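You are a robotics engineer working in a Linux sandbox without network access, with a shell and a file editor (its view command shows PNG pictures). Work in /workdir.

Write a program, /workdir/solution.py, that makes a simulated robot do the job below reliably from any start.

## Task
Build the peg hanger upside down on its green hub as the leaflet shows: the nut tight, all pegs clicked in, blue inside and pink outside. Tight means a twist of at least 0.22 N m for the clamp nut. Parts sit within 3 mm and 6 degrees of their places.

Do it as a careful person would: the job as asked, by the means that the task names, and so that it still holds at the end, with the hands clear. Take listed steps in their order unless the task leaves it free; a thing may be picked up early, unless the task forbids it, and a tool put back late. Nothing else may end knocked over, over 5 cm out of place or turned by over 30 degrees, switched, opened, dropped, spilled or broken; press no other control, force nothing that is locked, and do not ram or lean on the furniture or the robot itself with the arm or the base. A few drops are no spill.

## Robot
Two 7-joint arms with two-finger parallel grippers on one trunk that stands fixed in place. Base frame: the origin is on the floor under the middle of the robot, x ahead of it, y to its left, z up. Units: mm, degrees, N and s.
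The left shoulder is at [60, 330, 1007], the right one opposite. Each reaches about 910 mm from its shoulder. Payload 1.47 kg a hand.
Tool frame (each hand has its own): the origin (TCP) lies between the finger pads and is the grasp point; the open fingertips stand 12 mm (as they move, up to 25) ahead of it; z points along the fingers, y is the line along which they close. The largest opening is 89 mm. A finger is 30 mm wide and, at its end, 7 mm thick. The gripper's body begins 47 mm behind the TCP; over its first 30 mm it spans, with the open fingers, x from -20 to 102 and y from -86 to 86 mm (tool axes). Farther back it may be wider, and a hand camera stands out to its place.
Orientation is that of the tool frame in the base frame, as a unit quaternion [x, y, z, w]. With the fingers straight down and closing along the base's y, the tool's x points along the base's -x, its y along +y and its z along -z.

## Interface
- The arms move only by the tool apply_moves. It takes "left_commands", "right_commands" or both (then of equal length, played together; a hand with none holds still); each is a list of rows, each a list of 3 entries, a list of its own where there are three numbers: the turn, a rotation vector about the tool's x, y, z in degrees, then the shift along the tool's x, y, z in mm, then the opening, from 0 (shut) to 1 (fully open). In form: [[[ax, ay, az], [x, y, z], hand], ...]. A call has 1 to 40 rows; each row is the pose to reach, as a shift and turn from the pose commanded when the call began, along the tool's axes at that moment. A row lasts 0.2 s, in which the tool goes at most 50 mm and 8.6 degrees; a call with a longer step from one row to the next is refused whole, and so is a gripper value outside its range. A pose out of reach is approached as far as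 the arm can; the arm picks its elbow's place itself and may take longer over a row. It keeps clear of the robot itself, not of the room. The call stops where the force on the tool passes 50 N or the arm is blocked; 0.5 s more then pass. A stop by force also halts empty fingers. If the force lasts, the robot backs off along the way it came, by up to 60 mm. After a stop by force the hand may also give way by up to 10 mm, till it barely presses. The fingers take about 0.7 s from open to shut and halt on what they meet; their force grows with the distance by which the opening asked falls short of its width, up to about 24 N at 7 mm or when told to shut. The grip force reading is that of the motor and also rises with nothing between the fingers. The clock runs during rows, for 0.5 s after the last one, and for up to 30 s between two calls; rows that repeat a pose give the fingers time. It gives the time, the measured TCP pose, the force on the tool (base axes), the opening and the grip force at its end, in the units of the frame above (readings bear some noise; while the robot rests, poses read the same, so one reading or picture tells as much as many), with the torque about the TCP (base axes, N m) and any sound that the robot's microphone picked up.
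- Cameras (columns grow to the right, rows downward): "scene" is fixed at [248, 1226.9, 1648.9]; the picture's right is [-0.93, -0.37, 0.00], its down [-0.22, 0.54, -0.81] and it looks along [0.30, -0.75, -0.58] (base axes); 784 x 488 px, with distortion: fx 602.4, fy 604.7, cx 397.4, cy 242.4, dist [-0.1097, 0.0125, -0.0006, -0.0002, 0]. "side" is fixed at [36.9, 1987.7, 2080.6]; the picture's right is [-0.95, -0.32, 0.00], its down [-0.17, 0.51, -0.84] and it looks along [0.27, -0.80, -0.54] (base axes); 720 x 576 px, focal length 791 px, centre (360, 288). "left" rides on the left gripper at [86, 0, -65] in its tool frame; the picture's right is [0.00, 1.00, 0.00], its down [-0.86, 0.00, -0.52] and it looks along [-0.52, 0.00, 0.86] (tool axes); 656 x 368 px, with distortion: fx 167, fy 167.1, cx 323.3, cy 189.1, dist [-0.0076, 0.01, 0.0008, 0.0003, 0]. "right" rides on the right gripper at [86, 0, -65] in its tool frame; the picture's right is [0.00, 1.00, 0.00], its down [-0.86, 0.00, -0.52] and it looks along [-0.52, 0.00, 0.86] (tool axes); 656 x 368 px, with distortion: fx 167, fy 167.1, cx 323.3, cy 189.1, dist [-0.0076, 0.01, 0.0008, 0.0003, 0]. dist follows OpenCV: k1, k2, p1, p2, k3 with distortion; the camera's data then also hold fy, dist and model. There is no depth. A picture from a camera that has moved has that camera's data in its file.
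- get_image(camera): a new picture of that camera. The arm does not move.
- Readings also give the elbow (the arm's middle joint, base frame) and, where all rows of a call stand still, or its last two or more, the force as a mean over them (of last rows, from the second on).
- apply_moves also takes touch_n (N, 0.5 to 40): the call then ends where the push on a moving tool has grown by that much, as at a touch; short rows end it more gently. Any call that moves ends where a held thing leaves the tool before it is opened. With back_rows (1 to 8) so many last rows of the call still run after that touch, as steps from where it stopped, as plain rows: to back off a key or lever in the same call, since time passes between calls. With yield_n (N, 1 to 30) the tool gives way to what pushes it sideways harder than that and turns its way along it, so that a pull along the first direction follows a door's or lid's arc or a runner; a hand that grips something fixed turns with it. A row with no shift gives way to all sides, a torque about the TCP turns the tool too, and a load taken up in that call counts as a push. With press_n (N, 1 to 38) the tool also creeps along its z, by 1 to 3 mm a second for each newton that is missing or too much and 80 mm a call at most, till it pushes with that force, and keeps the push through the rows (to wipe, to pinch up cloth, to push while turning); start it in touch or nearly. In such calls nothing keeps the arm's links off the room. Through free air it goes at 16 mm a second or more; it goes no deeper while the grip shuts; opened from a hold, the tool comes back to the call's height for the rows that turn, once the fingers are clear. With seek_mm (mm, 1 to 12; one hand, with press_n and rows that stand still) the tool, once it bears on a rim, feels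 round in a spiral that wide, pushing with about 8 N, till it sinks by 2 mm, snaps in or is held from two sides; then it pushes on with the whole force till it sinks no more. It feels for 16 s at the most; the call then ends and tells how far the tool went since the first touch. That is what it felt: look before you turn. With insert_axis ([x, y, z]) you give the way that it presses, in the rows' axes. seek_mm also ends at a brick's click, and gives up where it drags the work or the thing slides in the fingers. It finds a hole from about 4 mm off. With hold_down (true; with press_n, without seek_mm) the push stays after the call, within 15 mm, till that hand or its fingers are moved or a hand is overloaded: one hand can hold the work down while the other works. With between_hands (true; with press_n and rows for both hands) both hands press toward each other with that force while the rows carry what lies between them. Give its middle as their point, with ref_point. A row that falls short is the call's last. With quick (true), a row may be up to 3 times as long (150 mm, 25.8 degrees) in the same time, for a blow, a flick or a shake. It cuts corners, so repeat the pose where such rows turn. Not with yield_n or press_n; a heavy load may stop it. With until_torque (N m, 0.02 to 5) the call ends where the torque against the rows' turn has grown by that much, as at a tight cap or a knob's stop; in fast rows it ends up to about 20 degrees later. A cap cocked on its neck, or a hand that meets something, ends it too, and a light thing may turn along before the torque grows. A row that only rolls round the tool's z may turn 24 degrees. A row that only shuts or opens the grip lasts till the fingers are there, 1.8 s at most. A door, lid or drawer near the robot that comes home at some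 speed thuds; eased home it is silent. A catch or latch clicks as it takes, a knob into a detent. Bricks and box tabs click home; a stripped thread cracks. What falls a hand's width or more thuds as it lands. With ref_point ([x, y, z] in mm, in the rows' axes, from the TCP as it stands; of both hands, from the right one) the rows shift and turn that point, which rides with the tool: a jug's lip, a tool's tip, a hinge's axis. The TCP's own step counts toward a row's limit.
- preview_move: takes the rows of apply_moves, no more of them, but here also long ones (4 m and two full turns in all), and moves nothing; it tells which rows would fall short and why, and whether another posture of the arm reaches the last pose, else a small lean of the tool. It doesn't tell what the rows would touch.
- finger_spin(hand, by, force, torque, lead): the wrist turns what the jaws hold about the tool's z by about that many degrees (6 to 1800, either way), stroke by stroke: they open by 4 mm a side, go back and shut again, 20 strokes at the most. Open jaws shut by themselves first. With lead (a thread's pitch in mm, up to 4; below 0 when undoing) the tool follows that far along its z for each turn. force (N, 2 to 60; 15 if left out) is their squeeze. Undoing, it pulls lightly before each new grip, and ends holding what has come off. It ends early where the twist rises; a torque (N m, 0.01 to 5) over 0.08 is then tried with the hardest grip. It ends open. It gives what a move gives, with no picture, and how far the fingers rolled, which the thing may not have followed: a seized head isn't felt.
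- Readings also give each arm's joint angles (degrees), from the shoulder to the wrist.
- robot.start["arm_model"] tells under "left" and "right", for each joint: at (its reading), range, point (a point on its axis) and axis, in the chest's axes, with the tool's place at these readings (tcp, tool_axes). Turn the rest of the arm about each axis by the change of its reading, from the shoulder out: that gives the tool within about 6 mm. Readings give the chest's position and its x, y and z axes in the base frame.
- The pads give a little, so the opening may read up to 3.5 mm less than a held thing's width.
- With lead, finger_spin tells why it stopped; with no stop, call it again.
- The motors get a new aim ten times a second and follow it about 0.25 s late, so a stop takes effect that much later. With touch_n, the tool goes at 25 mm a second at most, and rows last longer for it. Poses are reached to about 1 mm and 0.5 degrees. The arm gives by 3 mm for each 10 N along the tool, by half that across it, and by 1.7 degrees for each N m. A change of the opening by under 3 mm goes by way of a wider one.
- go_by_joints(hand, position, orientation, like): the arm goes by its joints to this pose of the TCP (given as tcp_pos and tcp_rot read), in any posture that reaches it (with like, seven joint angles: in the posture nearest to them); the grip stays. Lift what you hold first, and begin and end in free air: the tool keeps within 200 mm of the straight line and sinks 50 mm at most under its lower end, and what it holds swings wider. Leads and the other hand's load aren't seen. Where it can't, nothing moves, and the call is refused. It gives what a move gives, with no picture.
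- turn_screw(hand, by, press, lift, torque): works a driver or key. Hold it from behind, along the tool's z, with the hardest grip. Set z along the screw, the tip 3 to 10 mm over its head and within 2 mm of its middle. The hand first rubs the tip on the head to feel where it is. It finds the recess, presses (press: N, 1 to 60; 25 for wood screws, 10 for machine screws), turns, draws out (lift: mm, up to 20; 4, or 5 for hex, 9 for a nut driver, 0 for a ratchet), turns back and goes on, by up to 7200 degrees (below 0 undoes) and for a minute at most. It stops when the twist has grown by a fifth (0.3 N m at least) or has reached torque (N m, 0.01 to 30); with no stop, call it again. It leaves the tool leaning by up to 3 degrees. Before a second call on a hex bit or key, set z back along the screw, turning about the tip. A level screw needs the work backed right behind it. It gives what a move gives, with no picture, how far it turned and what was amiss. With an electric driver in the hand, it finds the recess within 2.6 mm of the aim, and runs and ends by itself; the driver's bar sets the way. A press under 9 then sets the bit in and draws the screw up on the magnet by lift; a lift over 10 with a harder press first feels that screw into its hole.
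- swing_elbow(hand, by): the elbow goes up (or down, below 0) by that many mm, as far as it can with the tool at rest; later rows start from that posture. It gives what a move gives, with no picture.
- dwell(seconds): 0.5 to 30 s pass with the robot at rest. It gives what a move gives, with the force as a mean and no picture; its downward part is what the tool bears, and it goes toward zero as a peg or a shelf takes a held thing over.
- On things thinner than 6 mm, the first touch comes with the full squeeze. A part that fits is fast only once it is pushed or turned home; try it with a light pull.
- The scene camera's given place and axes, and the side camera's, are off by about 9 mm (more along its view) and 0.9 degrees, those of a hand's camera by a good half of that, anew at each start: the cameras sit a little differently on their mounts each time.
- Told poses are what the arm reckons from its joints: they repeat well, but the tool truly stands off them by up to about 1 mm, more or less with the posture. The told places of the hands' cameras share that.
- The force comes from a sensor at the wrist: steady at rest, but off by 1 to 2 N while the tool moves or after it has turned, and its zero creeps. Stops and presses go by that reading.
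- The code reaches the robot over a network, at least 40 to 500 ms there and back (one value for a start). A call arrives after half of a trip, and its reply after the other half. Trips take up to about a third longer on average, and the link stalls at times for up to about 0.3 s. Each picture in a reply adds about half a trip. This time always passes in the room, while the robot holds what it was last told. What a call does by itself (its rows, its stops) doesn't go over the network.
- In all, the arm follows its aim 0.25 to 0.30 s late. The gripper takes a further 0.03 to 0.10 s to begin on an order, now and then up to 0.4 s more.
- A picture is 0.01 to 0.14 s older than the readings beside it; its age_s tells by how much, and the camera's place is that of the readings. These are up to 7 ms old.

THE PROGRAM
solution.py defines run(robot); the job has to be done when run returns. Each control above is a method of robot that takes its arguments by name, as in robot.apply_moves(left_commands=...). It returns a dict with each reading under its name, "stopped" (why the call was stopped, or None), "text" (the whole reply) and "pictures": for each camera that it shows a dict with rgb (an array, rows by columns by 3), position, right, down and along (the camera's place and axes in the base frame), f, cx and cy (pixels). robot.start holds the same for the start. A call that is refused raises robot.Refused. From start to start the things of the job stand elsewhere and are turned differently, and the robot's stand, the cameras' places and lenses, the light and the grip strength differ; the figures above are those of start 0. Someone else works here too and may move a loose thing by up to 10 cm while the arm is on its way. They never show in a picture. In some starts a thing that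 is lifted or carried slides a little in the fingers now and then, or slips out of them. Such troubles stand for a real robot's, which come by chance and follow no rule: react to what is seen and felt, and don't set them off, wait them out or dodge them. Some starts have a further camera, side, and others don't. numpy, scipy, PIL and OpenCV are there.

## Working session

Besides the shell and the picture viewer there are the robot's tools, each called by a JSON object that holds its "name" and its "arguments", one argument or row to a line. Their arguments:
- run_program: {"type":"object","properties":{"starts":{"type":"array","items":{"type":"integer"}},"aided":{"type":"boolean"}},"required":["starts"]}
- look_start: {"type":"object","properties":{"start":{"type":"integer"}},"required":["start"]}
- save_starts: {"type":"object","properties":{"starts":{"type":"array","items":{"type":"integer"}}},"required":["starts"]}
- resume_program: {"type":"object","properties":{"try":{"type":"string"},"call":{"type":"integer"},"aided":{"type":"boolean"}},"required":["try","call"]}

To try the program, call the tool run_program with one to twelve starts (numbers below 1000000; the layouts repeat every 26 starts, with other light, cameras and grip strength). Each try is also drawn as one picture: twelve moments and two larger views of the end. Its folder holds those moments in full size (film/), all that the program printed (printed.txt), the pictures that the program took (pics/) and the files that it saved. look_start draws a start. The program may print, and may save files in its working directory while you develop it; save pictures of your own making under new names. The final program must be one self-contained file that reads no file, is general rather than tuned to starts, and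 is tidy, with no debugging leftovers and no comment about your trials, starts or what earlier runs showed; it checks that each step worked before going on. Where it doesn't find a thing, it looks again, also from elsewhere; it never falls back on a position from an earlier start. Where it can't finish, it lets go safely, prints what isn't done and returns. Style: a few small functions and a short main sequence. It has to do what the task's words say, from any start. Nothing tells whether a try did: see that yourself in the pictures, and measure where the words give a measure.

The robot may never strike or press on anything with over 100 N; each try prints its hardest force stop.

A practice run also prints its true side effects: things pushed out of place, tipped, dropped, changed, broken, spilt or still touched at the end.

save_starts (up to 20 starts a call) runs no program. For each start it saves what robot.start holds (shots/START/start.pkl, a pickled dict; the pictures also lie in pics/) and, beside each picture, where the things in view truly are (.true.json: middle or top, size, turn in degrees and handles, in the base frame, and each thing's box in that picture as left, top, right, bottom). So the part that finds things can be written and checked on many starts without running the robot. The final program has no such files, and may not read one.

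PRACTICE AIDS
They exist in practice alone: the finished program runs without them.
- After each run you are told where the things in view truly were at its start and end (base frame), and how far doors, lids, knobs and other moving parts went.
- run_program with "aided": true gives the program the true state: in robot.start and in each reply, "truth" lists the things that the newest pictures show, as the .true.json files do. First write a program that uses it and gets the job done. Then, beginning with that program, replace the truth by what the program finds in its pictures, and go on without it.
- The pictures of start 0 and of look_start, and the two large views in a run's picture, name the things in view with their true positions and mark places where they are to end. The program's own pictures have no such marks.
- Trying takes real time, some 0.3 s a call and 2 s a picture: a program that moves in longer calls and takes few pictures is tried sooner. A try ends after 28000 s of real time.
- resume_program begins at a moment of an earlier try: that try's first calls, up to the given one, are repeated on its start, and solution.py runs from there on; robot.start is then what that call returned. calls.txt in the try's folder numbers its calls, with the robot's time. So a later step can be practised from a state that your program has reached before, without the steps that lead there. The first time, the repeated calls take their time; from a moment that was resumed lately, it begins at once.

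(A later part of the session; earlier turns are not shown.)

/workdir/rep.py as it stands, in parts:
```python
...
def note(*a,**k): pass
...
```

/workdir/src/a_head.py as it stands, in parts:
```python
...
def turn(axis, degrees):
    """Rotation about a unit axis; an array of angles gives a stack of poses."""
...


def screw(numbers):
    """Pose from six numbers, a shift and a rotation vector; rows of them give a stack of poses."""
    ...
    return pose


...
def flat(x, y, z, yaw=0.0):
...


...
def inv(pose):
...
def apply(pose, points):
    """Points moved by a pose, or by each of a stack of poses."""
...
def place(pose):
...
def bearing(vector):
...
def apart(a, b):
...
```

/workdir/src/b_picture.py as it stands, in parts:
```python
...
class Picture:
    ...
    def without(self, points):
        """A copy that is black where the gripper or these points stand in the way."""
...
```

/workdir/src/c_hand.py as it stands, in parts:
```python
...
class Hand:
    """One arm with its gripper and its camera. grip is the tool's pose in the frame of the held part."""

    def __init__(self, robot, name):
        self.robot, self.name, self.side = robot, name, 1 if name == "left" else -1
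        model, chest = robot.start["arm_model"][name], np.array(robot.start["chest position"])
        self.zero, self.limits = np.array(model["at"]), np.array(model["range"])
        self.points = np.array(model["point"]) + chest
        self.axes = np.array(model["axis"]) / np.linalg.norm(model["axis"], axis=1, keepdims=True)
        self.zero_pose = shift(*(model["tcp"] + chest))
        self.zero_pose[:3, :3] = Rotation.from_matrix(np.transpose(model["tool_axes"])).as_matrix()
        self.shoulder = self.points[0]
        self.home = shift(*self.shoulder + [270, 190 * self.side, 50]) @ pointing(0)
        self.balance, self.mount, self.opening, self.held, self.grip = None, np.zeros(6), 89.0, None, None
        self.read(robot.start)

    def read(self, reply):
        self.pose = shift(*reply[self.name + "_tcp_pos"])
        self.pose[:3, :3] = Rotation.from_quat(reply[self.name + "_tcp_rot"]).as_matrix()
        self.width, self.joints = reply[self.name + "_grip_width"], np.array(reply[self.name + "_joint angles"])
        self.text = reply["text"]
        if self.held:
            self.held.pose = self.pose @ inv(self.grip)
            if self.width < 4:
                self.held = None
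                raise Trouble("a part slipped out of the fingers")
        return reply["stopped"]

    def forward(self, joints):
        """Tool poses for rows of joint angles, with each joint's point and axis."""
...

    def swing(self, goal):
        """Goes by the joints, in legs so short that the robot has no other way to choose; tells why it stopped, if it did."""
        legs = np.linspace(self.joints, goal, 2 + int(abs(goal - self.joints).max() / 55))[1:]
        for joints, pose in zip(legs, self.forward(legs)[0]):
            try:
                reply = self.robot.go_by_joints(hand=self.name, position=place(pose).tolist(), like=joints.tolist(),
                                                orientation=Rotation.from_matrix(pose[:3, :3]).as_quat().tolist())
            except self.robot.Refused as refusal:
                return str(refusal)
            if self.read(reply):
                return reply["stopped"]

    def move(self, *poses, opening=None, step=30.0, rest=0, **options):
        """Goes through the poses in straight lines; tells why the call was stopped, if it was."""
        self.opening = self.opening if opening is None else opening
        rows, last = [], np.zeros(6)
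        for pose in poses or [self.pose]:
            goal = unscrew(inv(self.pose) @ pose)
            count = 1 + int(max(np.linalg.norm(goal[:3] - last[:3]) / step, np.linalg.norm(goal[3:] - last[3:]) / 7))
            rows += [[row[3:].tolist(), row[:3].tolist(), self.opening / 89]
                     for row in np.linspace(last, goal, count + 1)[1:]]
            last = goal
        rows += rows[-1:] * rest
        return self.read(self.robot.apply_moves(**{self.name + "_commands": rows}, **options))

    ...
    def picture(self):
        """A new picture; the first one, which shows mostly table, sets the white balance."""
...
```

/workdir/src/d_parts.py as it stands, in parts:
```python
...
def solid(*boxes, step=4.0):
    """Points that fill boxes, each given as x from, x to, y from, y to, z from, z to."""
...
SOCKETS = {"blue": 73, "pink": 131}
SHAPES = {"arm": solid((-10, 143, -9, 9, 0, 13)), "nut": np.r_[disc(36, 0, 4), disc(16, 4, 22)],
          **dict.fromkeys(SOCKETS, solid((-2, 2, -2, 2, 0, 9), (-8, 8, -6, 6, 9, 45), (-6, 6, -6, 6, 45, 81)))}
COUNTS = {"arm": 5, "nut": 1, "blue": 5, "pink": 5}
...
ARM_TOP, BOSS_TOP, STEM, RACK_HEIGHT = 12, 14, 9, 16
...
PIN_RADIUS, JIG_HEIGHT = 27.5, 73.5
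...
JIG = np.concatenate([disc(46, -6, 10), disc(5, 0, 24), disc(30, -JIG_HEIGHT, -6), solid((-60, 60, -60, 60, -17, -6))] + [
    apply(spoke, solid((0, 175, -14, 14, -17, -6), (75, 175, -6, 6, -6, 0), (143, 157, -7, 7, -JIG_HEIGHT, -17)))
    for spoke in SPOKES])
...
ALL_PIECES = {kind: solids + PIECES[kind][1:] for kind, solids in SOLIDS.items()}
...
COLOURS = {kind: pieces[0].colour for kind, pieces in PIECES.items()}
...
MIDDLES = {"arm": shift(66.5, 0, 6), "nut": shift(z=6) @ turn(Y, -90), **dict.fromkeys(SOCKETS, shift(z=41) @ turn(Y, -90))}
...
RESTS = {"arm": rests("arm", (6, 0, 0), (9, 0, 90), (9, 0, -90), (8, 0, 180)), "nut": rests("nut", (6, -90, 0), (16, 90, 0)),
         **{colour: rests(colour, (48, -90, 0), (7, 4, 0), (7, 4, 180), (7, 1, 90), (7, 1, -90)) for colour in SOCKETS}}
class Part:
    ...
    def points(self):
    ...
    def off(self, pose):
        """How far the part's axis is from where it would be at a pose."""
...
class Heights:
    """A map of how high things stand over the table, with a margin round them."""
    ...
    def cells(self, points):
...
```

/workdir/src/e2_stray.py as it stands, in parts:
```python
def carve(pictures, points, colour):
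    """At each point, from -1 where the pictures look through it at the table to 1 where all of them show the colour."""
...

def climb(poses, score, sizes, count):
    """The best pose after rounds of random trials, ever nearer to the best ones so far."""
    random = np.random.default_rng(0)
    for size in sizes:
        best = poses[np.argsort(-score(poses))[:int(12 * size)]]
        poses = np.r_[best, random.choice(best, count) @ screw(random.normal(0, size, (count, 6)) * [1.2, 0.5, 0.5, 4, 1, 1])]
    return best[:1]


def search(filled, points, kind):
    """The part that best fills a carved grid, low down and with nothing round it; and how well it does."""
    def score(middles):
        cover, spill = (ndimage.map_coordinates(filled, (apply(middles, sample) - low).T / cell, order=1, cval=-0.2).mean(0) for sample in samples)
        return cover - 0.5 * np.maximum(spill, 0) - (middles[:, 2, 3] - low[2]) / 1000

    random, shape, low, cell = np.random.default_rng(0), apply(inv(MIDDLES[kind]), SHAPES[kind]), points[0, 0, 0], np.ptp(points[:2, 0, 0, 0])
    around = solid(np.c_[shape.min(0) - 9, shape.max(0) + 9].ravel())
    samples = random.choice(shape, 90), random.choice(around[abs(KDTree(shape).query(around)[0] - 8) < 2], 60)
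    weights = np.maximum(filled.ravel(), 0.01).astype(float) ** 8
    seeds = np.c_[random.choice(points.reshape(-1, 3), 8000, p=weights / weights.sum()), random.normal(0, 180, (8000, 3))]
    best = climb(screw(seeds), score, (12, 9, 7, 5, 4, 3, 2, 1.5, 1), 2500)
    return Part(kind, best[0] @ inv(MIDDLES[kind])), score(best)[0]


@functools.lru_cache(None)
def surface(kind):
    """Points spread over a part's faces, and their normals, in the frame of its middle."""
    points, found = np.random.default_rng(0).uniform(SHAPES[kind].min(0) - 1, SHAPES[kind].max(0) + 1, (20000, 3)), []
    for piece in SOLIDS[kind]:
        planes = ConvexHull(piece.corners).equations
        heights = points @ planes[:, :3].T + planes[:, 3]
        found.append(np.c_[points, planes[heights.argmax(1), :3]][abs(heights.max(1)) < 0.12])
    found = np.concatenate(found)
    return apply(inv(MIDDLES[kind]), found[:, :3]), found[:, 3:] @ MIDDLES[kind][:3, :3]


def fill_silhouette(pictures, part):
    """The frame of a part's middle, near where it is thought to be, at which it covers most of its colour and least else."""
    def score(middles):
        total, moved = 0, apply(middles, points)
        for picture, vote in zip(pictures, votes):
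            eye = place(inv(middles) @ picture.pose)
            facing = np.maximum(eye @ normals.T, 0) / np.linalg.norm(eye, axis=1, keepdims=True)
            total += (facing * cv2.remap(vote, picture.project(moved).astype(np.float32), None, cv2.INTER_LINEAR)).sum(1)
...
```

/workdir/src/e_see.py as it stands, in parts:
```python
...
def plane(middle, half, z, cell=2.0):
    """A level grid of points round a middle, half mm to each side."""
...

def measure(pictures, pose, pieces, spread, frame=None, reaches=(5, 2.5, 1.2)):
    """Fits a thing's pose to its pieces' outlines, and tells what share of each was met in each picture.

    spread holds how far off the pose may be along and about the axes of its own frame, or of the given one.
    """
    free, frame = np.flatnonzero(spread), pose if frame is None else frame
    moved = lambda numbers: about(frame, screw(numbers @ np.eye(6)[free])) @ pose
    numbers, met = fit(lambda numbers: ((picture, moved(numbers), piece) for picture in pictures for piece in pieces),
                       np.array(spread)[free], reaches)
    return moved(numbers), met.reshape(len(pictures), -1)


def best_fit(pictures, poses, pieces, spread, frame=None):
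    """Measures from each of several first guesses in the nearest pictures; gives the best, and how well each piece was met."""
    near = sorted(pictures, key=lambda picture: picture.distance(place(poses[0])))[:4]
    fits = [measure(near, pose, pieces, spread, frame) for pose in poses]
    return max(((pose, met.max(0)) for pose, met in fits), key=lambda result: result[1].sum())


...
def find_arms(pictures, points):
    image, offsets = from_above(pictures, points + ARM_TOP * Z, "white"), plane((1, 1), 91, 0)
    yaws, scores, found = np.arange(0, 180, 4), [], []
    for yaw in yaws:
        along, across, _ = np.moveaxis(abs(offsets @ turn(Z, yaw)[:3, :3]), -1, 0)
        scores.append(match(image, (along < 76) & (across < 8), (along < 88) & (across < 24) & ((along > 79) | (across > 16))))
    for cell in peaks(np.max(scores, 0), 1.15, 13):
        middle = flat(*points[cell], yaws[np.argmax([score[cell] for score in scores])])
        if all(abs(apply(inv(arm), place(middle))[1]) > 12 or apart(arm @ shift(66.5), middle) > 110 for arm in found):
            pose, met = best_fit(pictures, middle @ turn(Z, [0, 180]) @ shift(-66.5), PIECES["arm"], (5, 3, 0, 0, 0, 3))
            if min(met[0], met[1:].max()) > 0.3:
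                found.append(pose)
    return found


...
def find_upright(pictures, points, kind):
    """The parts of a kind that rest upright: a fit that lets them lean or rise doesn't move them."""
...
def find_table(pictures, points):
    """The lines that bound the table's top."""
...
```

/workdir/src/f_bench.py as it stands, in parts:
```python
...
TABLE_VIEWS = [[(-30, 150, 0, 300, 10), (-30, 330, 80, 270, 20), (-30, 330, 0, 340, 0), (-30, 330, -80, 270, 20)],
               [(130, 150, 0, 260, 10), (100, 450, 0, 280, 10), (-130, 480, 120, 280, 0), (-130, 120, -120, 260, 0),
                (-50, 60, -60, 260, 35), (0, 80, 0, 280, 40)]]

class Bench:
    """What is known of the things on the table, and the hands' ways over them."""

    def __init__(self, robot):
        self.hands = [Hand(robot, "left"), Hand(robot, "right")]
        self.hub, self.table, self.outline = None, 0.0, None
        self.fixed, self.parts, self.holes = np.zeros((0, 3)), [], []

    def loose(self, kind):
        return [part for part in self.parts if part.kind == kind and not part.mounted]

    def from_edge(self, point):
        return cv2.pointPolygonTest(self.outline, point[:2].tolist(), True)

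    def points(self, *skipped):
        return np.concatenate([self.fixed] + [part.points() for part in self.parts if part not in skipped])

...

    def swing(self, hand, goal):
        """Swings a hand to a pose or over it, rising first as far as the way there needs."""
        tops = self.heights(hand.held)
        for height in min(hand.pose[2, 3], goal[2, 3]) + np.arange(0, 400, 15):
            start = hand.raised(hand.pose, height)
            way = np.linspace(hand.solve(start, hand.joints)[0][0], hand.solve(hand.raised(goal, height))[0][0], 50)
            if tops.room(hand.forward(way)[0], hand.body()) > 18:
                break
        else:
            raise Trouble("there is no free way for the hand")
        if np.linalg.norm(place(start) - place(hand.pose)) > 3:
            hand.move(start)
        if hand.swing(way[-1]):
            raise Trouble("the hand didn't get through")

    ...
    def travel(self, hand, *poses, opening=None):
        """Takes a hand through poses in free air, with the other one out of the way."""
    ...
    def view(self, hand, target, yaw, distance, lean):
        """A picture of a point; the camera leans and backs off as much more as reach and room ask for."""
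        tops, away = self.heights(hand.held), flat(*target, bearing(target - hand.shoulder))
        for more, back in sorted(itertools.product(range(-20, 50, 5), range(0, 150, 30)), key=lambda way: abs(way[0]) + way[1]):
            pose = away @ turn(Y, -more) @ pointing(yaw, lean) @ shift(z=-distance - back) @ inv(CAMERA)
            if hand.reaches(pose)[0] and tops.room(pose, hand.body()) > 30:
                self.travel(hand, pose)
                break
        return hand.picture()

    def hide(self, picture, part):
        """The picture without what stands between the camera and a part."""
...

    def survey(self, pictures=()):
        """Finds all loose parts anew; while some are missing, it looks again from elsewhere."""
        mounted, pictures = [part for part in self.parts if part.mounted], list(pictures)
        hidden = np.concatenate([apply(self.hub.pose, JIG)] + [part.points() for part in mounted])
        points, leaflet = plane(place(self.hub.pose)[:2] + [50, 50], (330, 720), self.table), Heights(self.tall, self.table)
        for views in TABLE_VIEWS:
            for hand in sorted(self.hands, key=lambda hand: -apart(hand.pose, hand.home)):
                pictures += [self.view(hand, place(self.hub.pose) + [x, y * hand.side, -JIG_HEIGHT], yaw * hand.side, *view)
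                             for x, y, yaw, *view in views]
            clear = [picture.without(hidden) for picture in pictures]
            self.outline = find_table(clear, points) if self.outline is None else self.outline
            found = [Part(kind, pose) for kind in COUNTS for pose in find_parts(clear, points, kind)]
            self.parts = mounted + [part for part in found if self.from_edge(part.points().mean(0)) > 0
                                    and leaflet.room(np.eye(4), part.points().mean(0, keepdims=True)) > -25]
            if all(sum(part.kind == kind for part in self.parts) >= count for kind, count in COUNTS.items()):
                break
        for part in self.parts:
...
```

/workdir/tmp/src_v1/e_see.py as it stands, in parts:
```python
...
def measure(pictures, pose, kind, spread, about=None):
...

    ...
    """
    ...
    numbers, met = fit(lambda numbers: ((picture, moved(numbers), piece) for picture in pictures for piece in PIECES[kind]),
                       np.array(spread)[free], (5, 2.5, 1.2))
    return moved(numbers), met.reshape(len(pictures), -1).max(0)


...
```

```bash
cd /workdir && cat > tmp/sub.py <<'E'
def sub(path, old, new, end=None):
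    s=open(path).read()
    if end is not None:
        i=s.index(old); j=s.index(end,i) if end else len(s); s=s[:i]+new+s[j:]
    else:
        assert s.count(old)==1,(path,old,s.count(old)); s=s.replace(old,new)
    open(path,'w').write(s)
E
cp src/e2_stray.py old/e2_silhouette.py; PYTHONPATH=tmp python - <<'E'
from sub import sub
sub('src/e2_stray.py','def climb(','''def search(filled, points, kind):
    """The part that best fills a carved grid, low down and with nothing round it, by rounds of random trials; and its score."""
    random, shape, low, cell = np.random.default_rng(0), apply(inv(MIDDLES[kind]), SHAPES[kind]), points[0, 0, 0], np.ptp(points[:2, 0, 0, 0])
    around = solid(np.c_[shape.min(0) - 9, shape.max(0) + 9].ravel())
    samples = random.choice(shape, 90), random.choice(around[abs(KDTree(shape).query(around)[0] - 8) < 2], 60)
    weights = np.maximum(filled.ravel(), 0.01).astype(float) ** 8
    middles = screw(np.c_[random.choice(points.reshape(-1, 3), 8000, p=weights / weights.sum()), random.normal(0, 180, (8000, 3))])
    for size in (12, 9, 7, 5, 4, 3, 2, 1.5, 1, 0.7):
        middles[:, 2, 3] += np.maximum(low[2] - apply(middles, samples[0])[..., 2].min(1), 0)
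        cover, spill = (ndimage.map_coordinates(filled, (apply(middles, sample) - low).T / cell, order=1).mean(0) for sample in samples)
        scores = cover - 0.5 * np.maximum(spill, 0) - (middles[:, 2, 3] - low[2]) / 1000
        best = middles[np.argsort(-scores)[:int(12 * size)]]
        middles = np.r_[best, random.choice(best, 2500) @ screw(random.normal(0, size, (2500, 6)) * [1, 0.4, 0.4, 3, 1, 1])]
    return Part(kind, best[0] @ inv(MIDDLES[kind])), scores.max()


def measure_stray(pictures, part, table):
    """Fits a part that may lie in any way from each way round, and lays it level if it nearly is; tells whether it is there."""
    def attempt(end, roll):
        middle = flat(*part.middle(), bearing(end * along)) @ turn(Y, -np.degrees(np.arcsin(end * along[2]))) @ turn(X, roll)
        may_roll = 15 * (part.kind == "arm" or abs(along[2]) > 0.7)
        return measure(pictures, middle @ inv(MIDDLES[part.kind]), ALL_PIECES[part.kind], (6, 3, 3, may_roll, 3, 3), middle, RE)

    along = (part.pose @ MIDDLES[part.kind])[:3, 0]
    fits = [attempt(end, roll) for end in (1, -1) for roll in (range(0, 360, 45) if part.kind == "arm" else (0, 90))]
    part.pose, met = max(fits, key=lambda result: result[1].mean(0).sum() + 0.1 * result[0][2, 2])
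    part.fits = sorted(-f[1].mean(0).sum() for f in fits); part.free = part.pose; part.met = met
    rest = RESTS[part.kind][part.rest()]
    frame = part.pose @ inv(rest)
    level = flat(*place(frame)[:2], table, bearing(frame[:3, 0])) @ rest
    part.pose = level if part.off(level) < 5 else part.pose
    return met[:, 0].max() > 0.3
RE = (5, 2.5, 1.2)
''',end='')
E
export OMP_NUM_THREADS=1; python t45.py "blue pink" > tmp/n.txt & python t45.py "arm nut"; wait; cut -c1-90 tmp/n.txt
```

```text
28 27 0.58 [ 0.7 -0.3  0.8] tilt 95/94 yaw 46/46 rest 2  0.0 [1.9 1.5 1.1] True 6s
28 32 0.75 [0.8 0.4 0.5] tilt 2/0 yaw -148/-148 rest 0  0.0 [3.6 3.3 3.3] True 6s
28 37 0.74 [0.6 0.1 1.2] tilt 11/15 yaw -73/-73 rest 0  0.0 [2.2 1.9 1.2] True 6s
28 42 0.68 [-46.3  31.2   1. ] tilt 14/94 yaw -80/46 rest 0  0.0 [1.2 1.1 1. ] True 6s
28 47 0.80 [-11.5 -13.7  21.6] tilt 56/180 yaw -45/-78 rest 0  0.0 [0.3 0.3 0.2] True 1s
30 27 0.68 [-0.9  0.   0.6] tilt 90/90 yaw 24/24 rest 2 snap 0.8 [1.4 1.3 0.9] True 6s
30 32 0.75 [-56.3  21.8  10.4] tilt 9/90 yaw 113/23 rest 0  0.0 [2.4 2.2 2.1] True 7s
30 37 0.77 [ 0.8 -0.2  0.3] tilt 121/120 yaw -79/-79 rest 2  0.0 [2.4 2.1 1.9] True 6s
31 27 0.67 [-0.3  1.8  1.5] tilt 35/36 yaw -145/-145 rest 0  0.0 [2.9 2.6 2.5] True 7s
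43 31 0.70 [ 0.7 -0.2  1.7] tilt 67/68 yaw -21/-167 rest 0  0.0 [1.4 1.4 0.3] True 1s
47 27 0.60 [-0.2 -1.2  1.1] tilt 90/90 yaw -68/-68 rest 2 snap 1.5 [1.1 1.1 0.9] True 7s
47 32 0.62 [ 0.8 -0.6  1.1] tilt 90/90 yaw -94/-94 rest 1 snap 1.1 [1.9 1.9 1.8] True 7s
47 37 0.79 [-9.1 -7.6  2.2] tilt 13/14 yaw 36/-144 rest 0  0.0 [2.  1.6 1.5] True 6s
47 42 0.65 [78.7 30.5 53.5] tilt 83/90 yaw 113/32 rest 1  0.0 [1.3 1.3 1.3] True 8s
27 32 0.25 [-0.9  0.4  0.7] tilt 94/94 yaw -173/8 rest 1 snap 0.5 [1.  0.9 0.4] True 1s
27 37 0.76 [-0.2  0.4  0.7] tilt 94/94 yaw 166/167 rest 1 snap 1.7 [1.1 0.9 0.6] True 1s
27 42 0.31 [ 0.1 -3.3  3. ] tilt 94/91 yaw 15/15 rest 3  0.0 [0.5 0.4 0.4] True 1s
27 47 0.60 [-0.2  0.6  0.1] tilt 13/14 yaw -27/-4 rest 0  0.0 [0.8 0.7 0.6] True 1s
27 52 0.64 [-0.7  0.4  0.7] tilt 94/94 yaw 9/-171 rest 1 snap 1.3 [1.3 1.  0.8] True 1s
28 52 0.77 [-0.6  0.2  0.4] tilt 91/91 yaw 110/-70 rest 3 snap 1.3 [1.3 1.1 0.7] True 1s
30 44 0.48 [ 1.2 -0.2  0.6] tilt 94/94 yaw -94/-93 rest 1 snap 1.3 [1.1 1.  0.4] True 1s
30 49 0.67 [0.7 0.1 1.2] tilt 89/91 yaw 146/-35 rest 3  0.0 [1.  0.9 0.6] True 1s
30 55 0.70 [ 0.9 -0.5  1.3] tilt 15/15 yaw 89/-101 rest 0  0.0 [1.  0.9 0.6] True 1s
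31 36 0.80 [ 0.6  0.1 -0.8] tilt 91/94 yaw -56/114 rest 3 snap 2.8 [1.1 1.  0.6] True 1s
31 41 0.73 [ 1.1 -0.   1.2] tilt 91/91 yaw -33/-33 rest 3 snap 2.2 [1.  1.  0.3] True 1s
31 46 0.74 [0.2 0.  1.2] tilt 91/91 yaw 37/38 rest 3 snap 1.1 [1.4 1.1 0.7] True 1s
31 51 0.72 [ 1.8  1.3 -0. ] tilt 81/94 yaw -153/-152 rest 1  0.0 [0.6 0.5 0.5] True 1s
31 56 0.55 [ 27.4 -51.6   1.2] tilt 94/91 yaw 46/38 rest 1 snap 2.0 [1.  0.9 0.6] True 1s
31 61 0.61 [0.2 0.5 1.5] tilt 16/15 yaw -7/-7 rest 0  0.0 [1.  0.8 0.6] True 1s
34 32 0.76 [-0.1 -0.7  0.1] tilt 91/91 yaw 133/133 rest 3 snap 3.6 [1.3 1.2 0.7] True 1s
34 37 0.77 [-0.3  0.2  0.1] tilt 94/94 yaw 120/-60 rest 1 snap 2.5 [1.2 0.9 0.8] True 1s
34 42 0.71 [ 0.1 -1.   0.1] tilt 91/91 yaw -3/-3 rest 3 snap 3.0 [1.  0.9 0.4] True 1s
34 47 0.72 [-0.3  0.   0.1] tilt 91/91 yaw -115/66 rest 3 snap 3.9 [1.1 1.  0.7] True 1s
34 52 0.80 [-16.8 -11.9  -5.9] tilt 98/81 yaw 70/-159 rest 3  0.0 [0.6 0.4 0.4] False 1s
34 57 0.68 [-49.2 -10.1   8.6] tilt 104/94 yaw 7/-81 rest 3  0.0 [0.3 0.2 0.2] True 1s
35 32 0.11 [-0.6 -0.1  1.8] tilt 86/91 yaw 5/7 rest 3  0.0 [0.5 0.5 0.5] True 1s
35 37 0.60 [ 0.3 -0.6  0.8] tilt 91/91 yaw 138/-42 rest 3 snap 1.2 [0.8 0.8 0.6] True 1s
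35 42 0.41 [-0.3  0.5  0.8] tilt 91/91 yaw -123/-122 rest 3 snap 1.4 [1.  0.9 0.5] True 1s
43 36 0.75 [0.6 0.4 0.8] tilt 91/91 yaw -60/-59 rest 3 snap 1.8 [1.1 1.  0.3] True 1s
43 41 0.73 [0.9 1.  0.8] tilt 91/91 yaw -98/82 rest 3 snap 4.2 [1.1 1.  0.6] True 1s
43 46 0.69 [0.2 0.7 0.5] tilt 94/94 yaw 88/79 rest 1  0.0 [0.7 0.5 0.3] True 1s
47 48 0.72 [-0.6  0.3  0.7] tilt 90/91 yaw 125/-55 rest 3  0.0 [0.8 0.6 0.5] True 1s
47 55 0.60 [-1.1  0.5  1.1] tilt 91/91 yaw -94/-95 rest 3 snap 1.7 [1.2 1.1 0.6] True 1s
47 60 -0.03 [  21.7 -122.8   14.8] tilt 59/102 yaw 53/48 rest 1  0.0 [0. 0. 0.] False 1s
47 65 0.59 [-0.1  0.4  0.2] tilt 18/19 yaw 177/-5 rest 0  0.0 [0.9 0.8 0.7] True 1s
```

```bash
cd /workdir && PYTHONPATH=tmp python - <<'E'
from sub import sub
sub('src/e2_stray.py',', middle, RE)',', middle)')
sub('src/e2_stray.py','RE = (5, 2.5, 1.2)\n','')
sub('src/e_see.py','frame=None, reaches=(5, 2.5, 1.2)):','frame=None):')
sub('src/e_see.py','np.array(spread)[free], reaches)','np.array(spread)[free], (5, 2.5, 1.2))')
# hand
sub('src/c_hand.py','''        self.balance, self.mount, self.opening, self.held, self.grip = None, np.zeros(6), 89.0, None, None
''','''        self.balance, self.mount, self.opening, self.sound = None, np.zeros(6), 89.0, None
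        self.held = self.hold = self.grip = None
''')
sub('src/c_hand.py','''        self.text = reply["text"]
''','''        self.text = reply["text"]
        self.sound = [self.sound, *re.findall("snap|pop", self.text)][-1]
''')
sub('src/c_hand.py','"""One arm with its gripper and its camera. grip is the tool\'s pose in the frame of the held part."""','''"""One arm with its gripper and its camera.

    grip is the tool's pose in the frame of the held part; sound tells whether a peg last snapped in or popped out.
    """''')
sub('src/c_hand.py','    def swing(','''    def swing(self, goal):
        """Goes by the joints, in legs so short that the robot has no other way to choose; tells whether it was stopped."""
        ends = np.linspace(self.joints, goal, 2 + int(abs(goal - self.joints).max() / 55))
        for joints, way in zip(ends[1:], np.linspace(ends[:-1], ends[1:], 9, axis=1)):
            poses = self.forward(way)[0]
            try:
                stopped = self.read(self.robot.go_by_joints(hand=self.name, position=place(poses[-1]).tolist(), like=joints.tolist(),
                                                            orientation=Rotation.from_matrix(poses[-1, :3, :3]).as_quat().tolist()))
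            except self.robot.Refused:
                stopped = self.move(*poses[1:])
            if stopped:
                return True

''',end='    def move(')
# bench
sub('src/f_bench.py','''

class Bench:''','''CLOSE_VIEWS = [(-135, 180, -40), (-45, 180, -40), (0, 200, -15), (45, 180, -40), (135, 180, -40)]


class Bench:''')
sub('src/f_bench.py','    def from_edge(','''    def missing(self, kind):
        return COUNTS[kind] - sum(part.kind == kind for part in self.parts)

    def from_edge(self, points):
        return -(points[..., :2] @ self.outline[:, :2].T + self.outline[:, 2]).max(-1)

    def is_open(self, points):
        """Which points are over the table and not over the leaflet."""
        leaflet = Heights(self.tall, self.table)
        return (self.from_edge(points) > 0) & (leaflet.map[leaflet.cells(points)] < self.table + 25)

''',end='    def points(')
sub('src/f_bench.py','    def survey(','''    def locate(self, pictures, kind, middle, half, cell):
        """The likeliest part of a kind, other than the known ones, in the room round a middle; and its score."""
        alike = [part.points() for part in self.parts + [self.hub] if COLOURS[part.kind] == COLOURS[kind]]
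        points = plane(middle[:2], half, self.table, cell)[:, :, None]
        room = points + np.arange(0, 160, cell)[:, None] * Z
        filled = carve([picture.without(np.reshape(np.concatenate(alike or [[]]), (-1, 3))) for picture in pictures], room, COLOURS[kind])
        return search(np.where(self.is_open(points), filled, -1), room, kind)

    def find_strays(self, pictures, kind):
        """Looks for missing parts that may lie in any way, first all over the table and then from close by."""
        for _ in range(self.missing(kind) + 2):
            if self.missing(kind) < 1:
                return
            part, score = self.locate(pictures, kind, place(self.hub.pose) + 50, (330, 720), 4)
            note("coarse", kind, round(score, 2), part=part.pose, kind=kind)
            if score < 0.1:
                return
            hand = min(self.hands, key=lambda hand: np.linalg.norm(part.middle() - hand.shoulder))
            self.parts.append(part)
            close = [self.view(hand, part.middle(), *view) for view in CLOSE_VIEWS]
            part, score = self.locate(close, kind, self.parts.pop().middle(), 110, 2.5)
            pictures += close
            found = score > 0.1 and measure_stray([self.hide(picture, part) for picture in close], part, self.table)
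            note("fine", round(score, 2), found, "rest", part.rest(), np.round(getattr(part, "fits", [0])[:3], 1), part=part.pose, kind=kind)
            if found:
                self.parts.append(part)

    def survey(self, pictures=()):
        """Finds all loose parts anew; while some are missing, it looks again from elsewhere."""
        mounted, pictures = [part for part in self.parts if part.mounted], list(pictures)
        hidden = np.concatenate([apply(self.hub.pose, JIG)] + [part.points() for part in mounted])
        points = plane(place(self.hub.pose)[:2] + 50, (330, 720), self.table)
        for views in TABLE_VIEWS:
            for hand in sorted(self.hands, key=lambda hand: -apart(hand.pose, hand.home)):
                pictures += [self.view(hand, place(self.hub.pose) + [x, y * hand.side, -JIG_HEIGHT], yaw * hand.side, *view)
                             for x, y, yaw, *view in views]
            clear = [picture.without(hidden) for picture in pictures]
            self.outline = find_table(clear, points) if self.outline is None else self.outline
            self.parts = mounted + [part for kind in COUNTS if len([part for part in mounted if part.kind == kind]) < COUNTS[kind]
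                                    for part in find_upright(clear, points, kind) if self.is_open(part.middle())]
            if not any(self.missing(kind) > 0 for kind in COUNTS):
                break
        for part in self.parts:
            if part.kind in SOCKETS and not part.mounted and all(apart(part.pose, hole) > 10 for hole in self.holes):
                self.holes.append(part.pose)
                self.fixed = np.r_[self.fixed, solid((-32, 32, -32, 32, 0, RACK_HEIGHT)) + [*place(part.pose)[:2], self.table]]
        for kind in COUNTS:
            self.find_strays(pictures, kind)
''',end='')
sub('src/f_bench.py','''                self.travel(hand, pose)
''','''                self.travel(hand, pose, opening=89 if hand.opening < 89 else None)
''')
E
grep -n "opening" src/f_bench.py
```

```text
63:    def travel(self, hand, *poses, opening=None):
67:        if opening or np.linalg.norm(place(poses[-1]) - place(hand.pose)) > 4:
68:            hand.move(*poses, opening=opening, step=20)
76:                self.travel(hand, pose, opening=89 if hand.opening < 89 else None)
```

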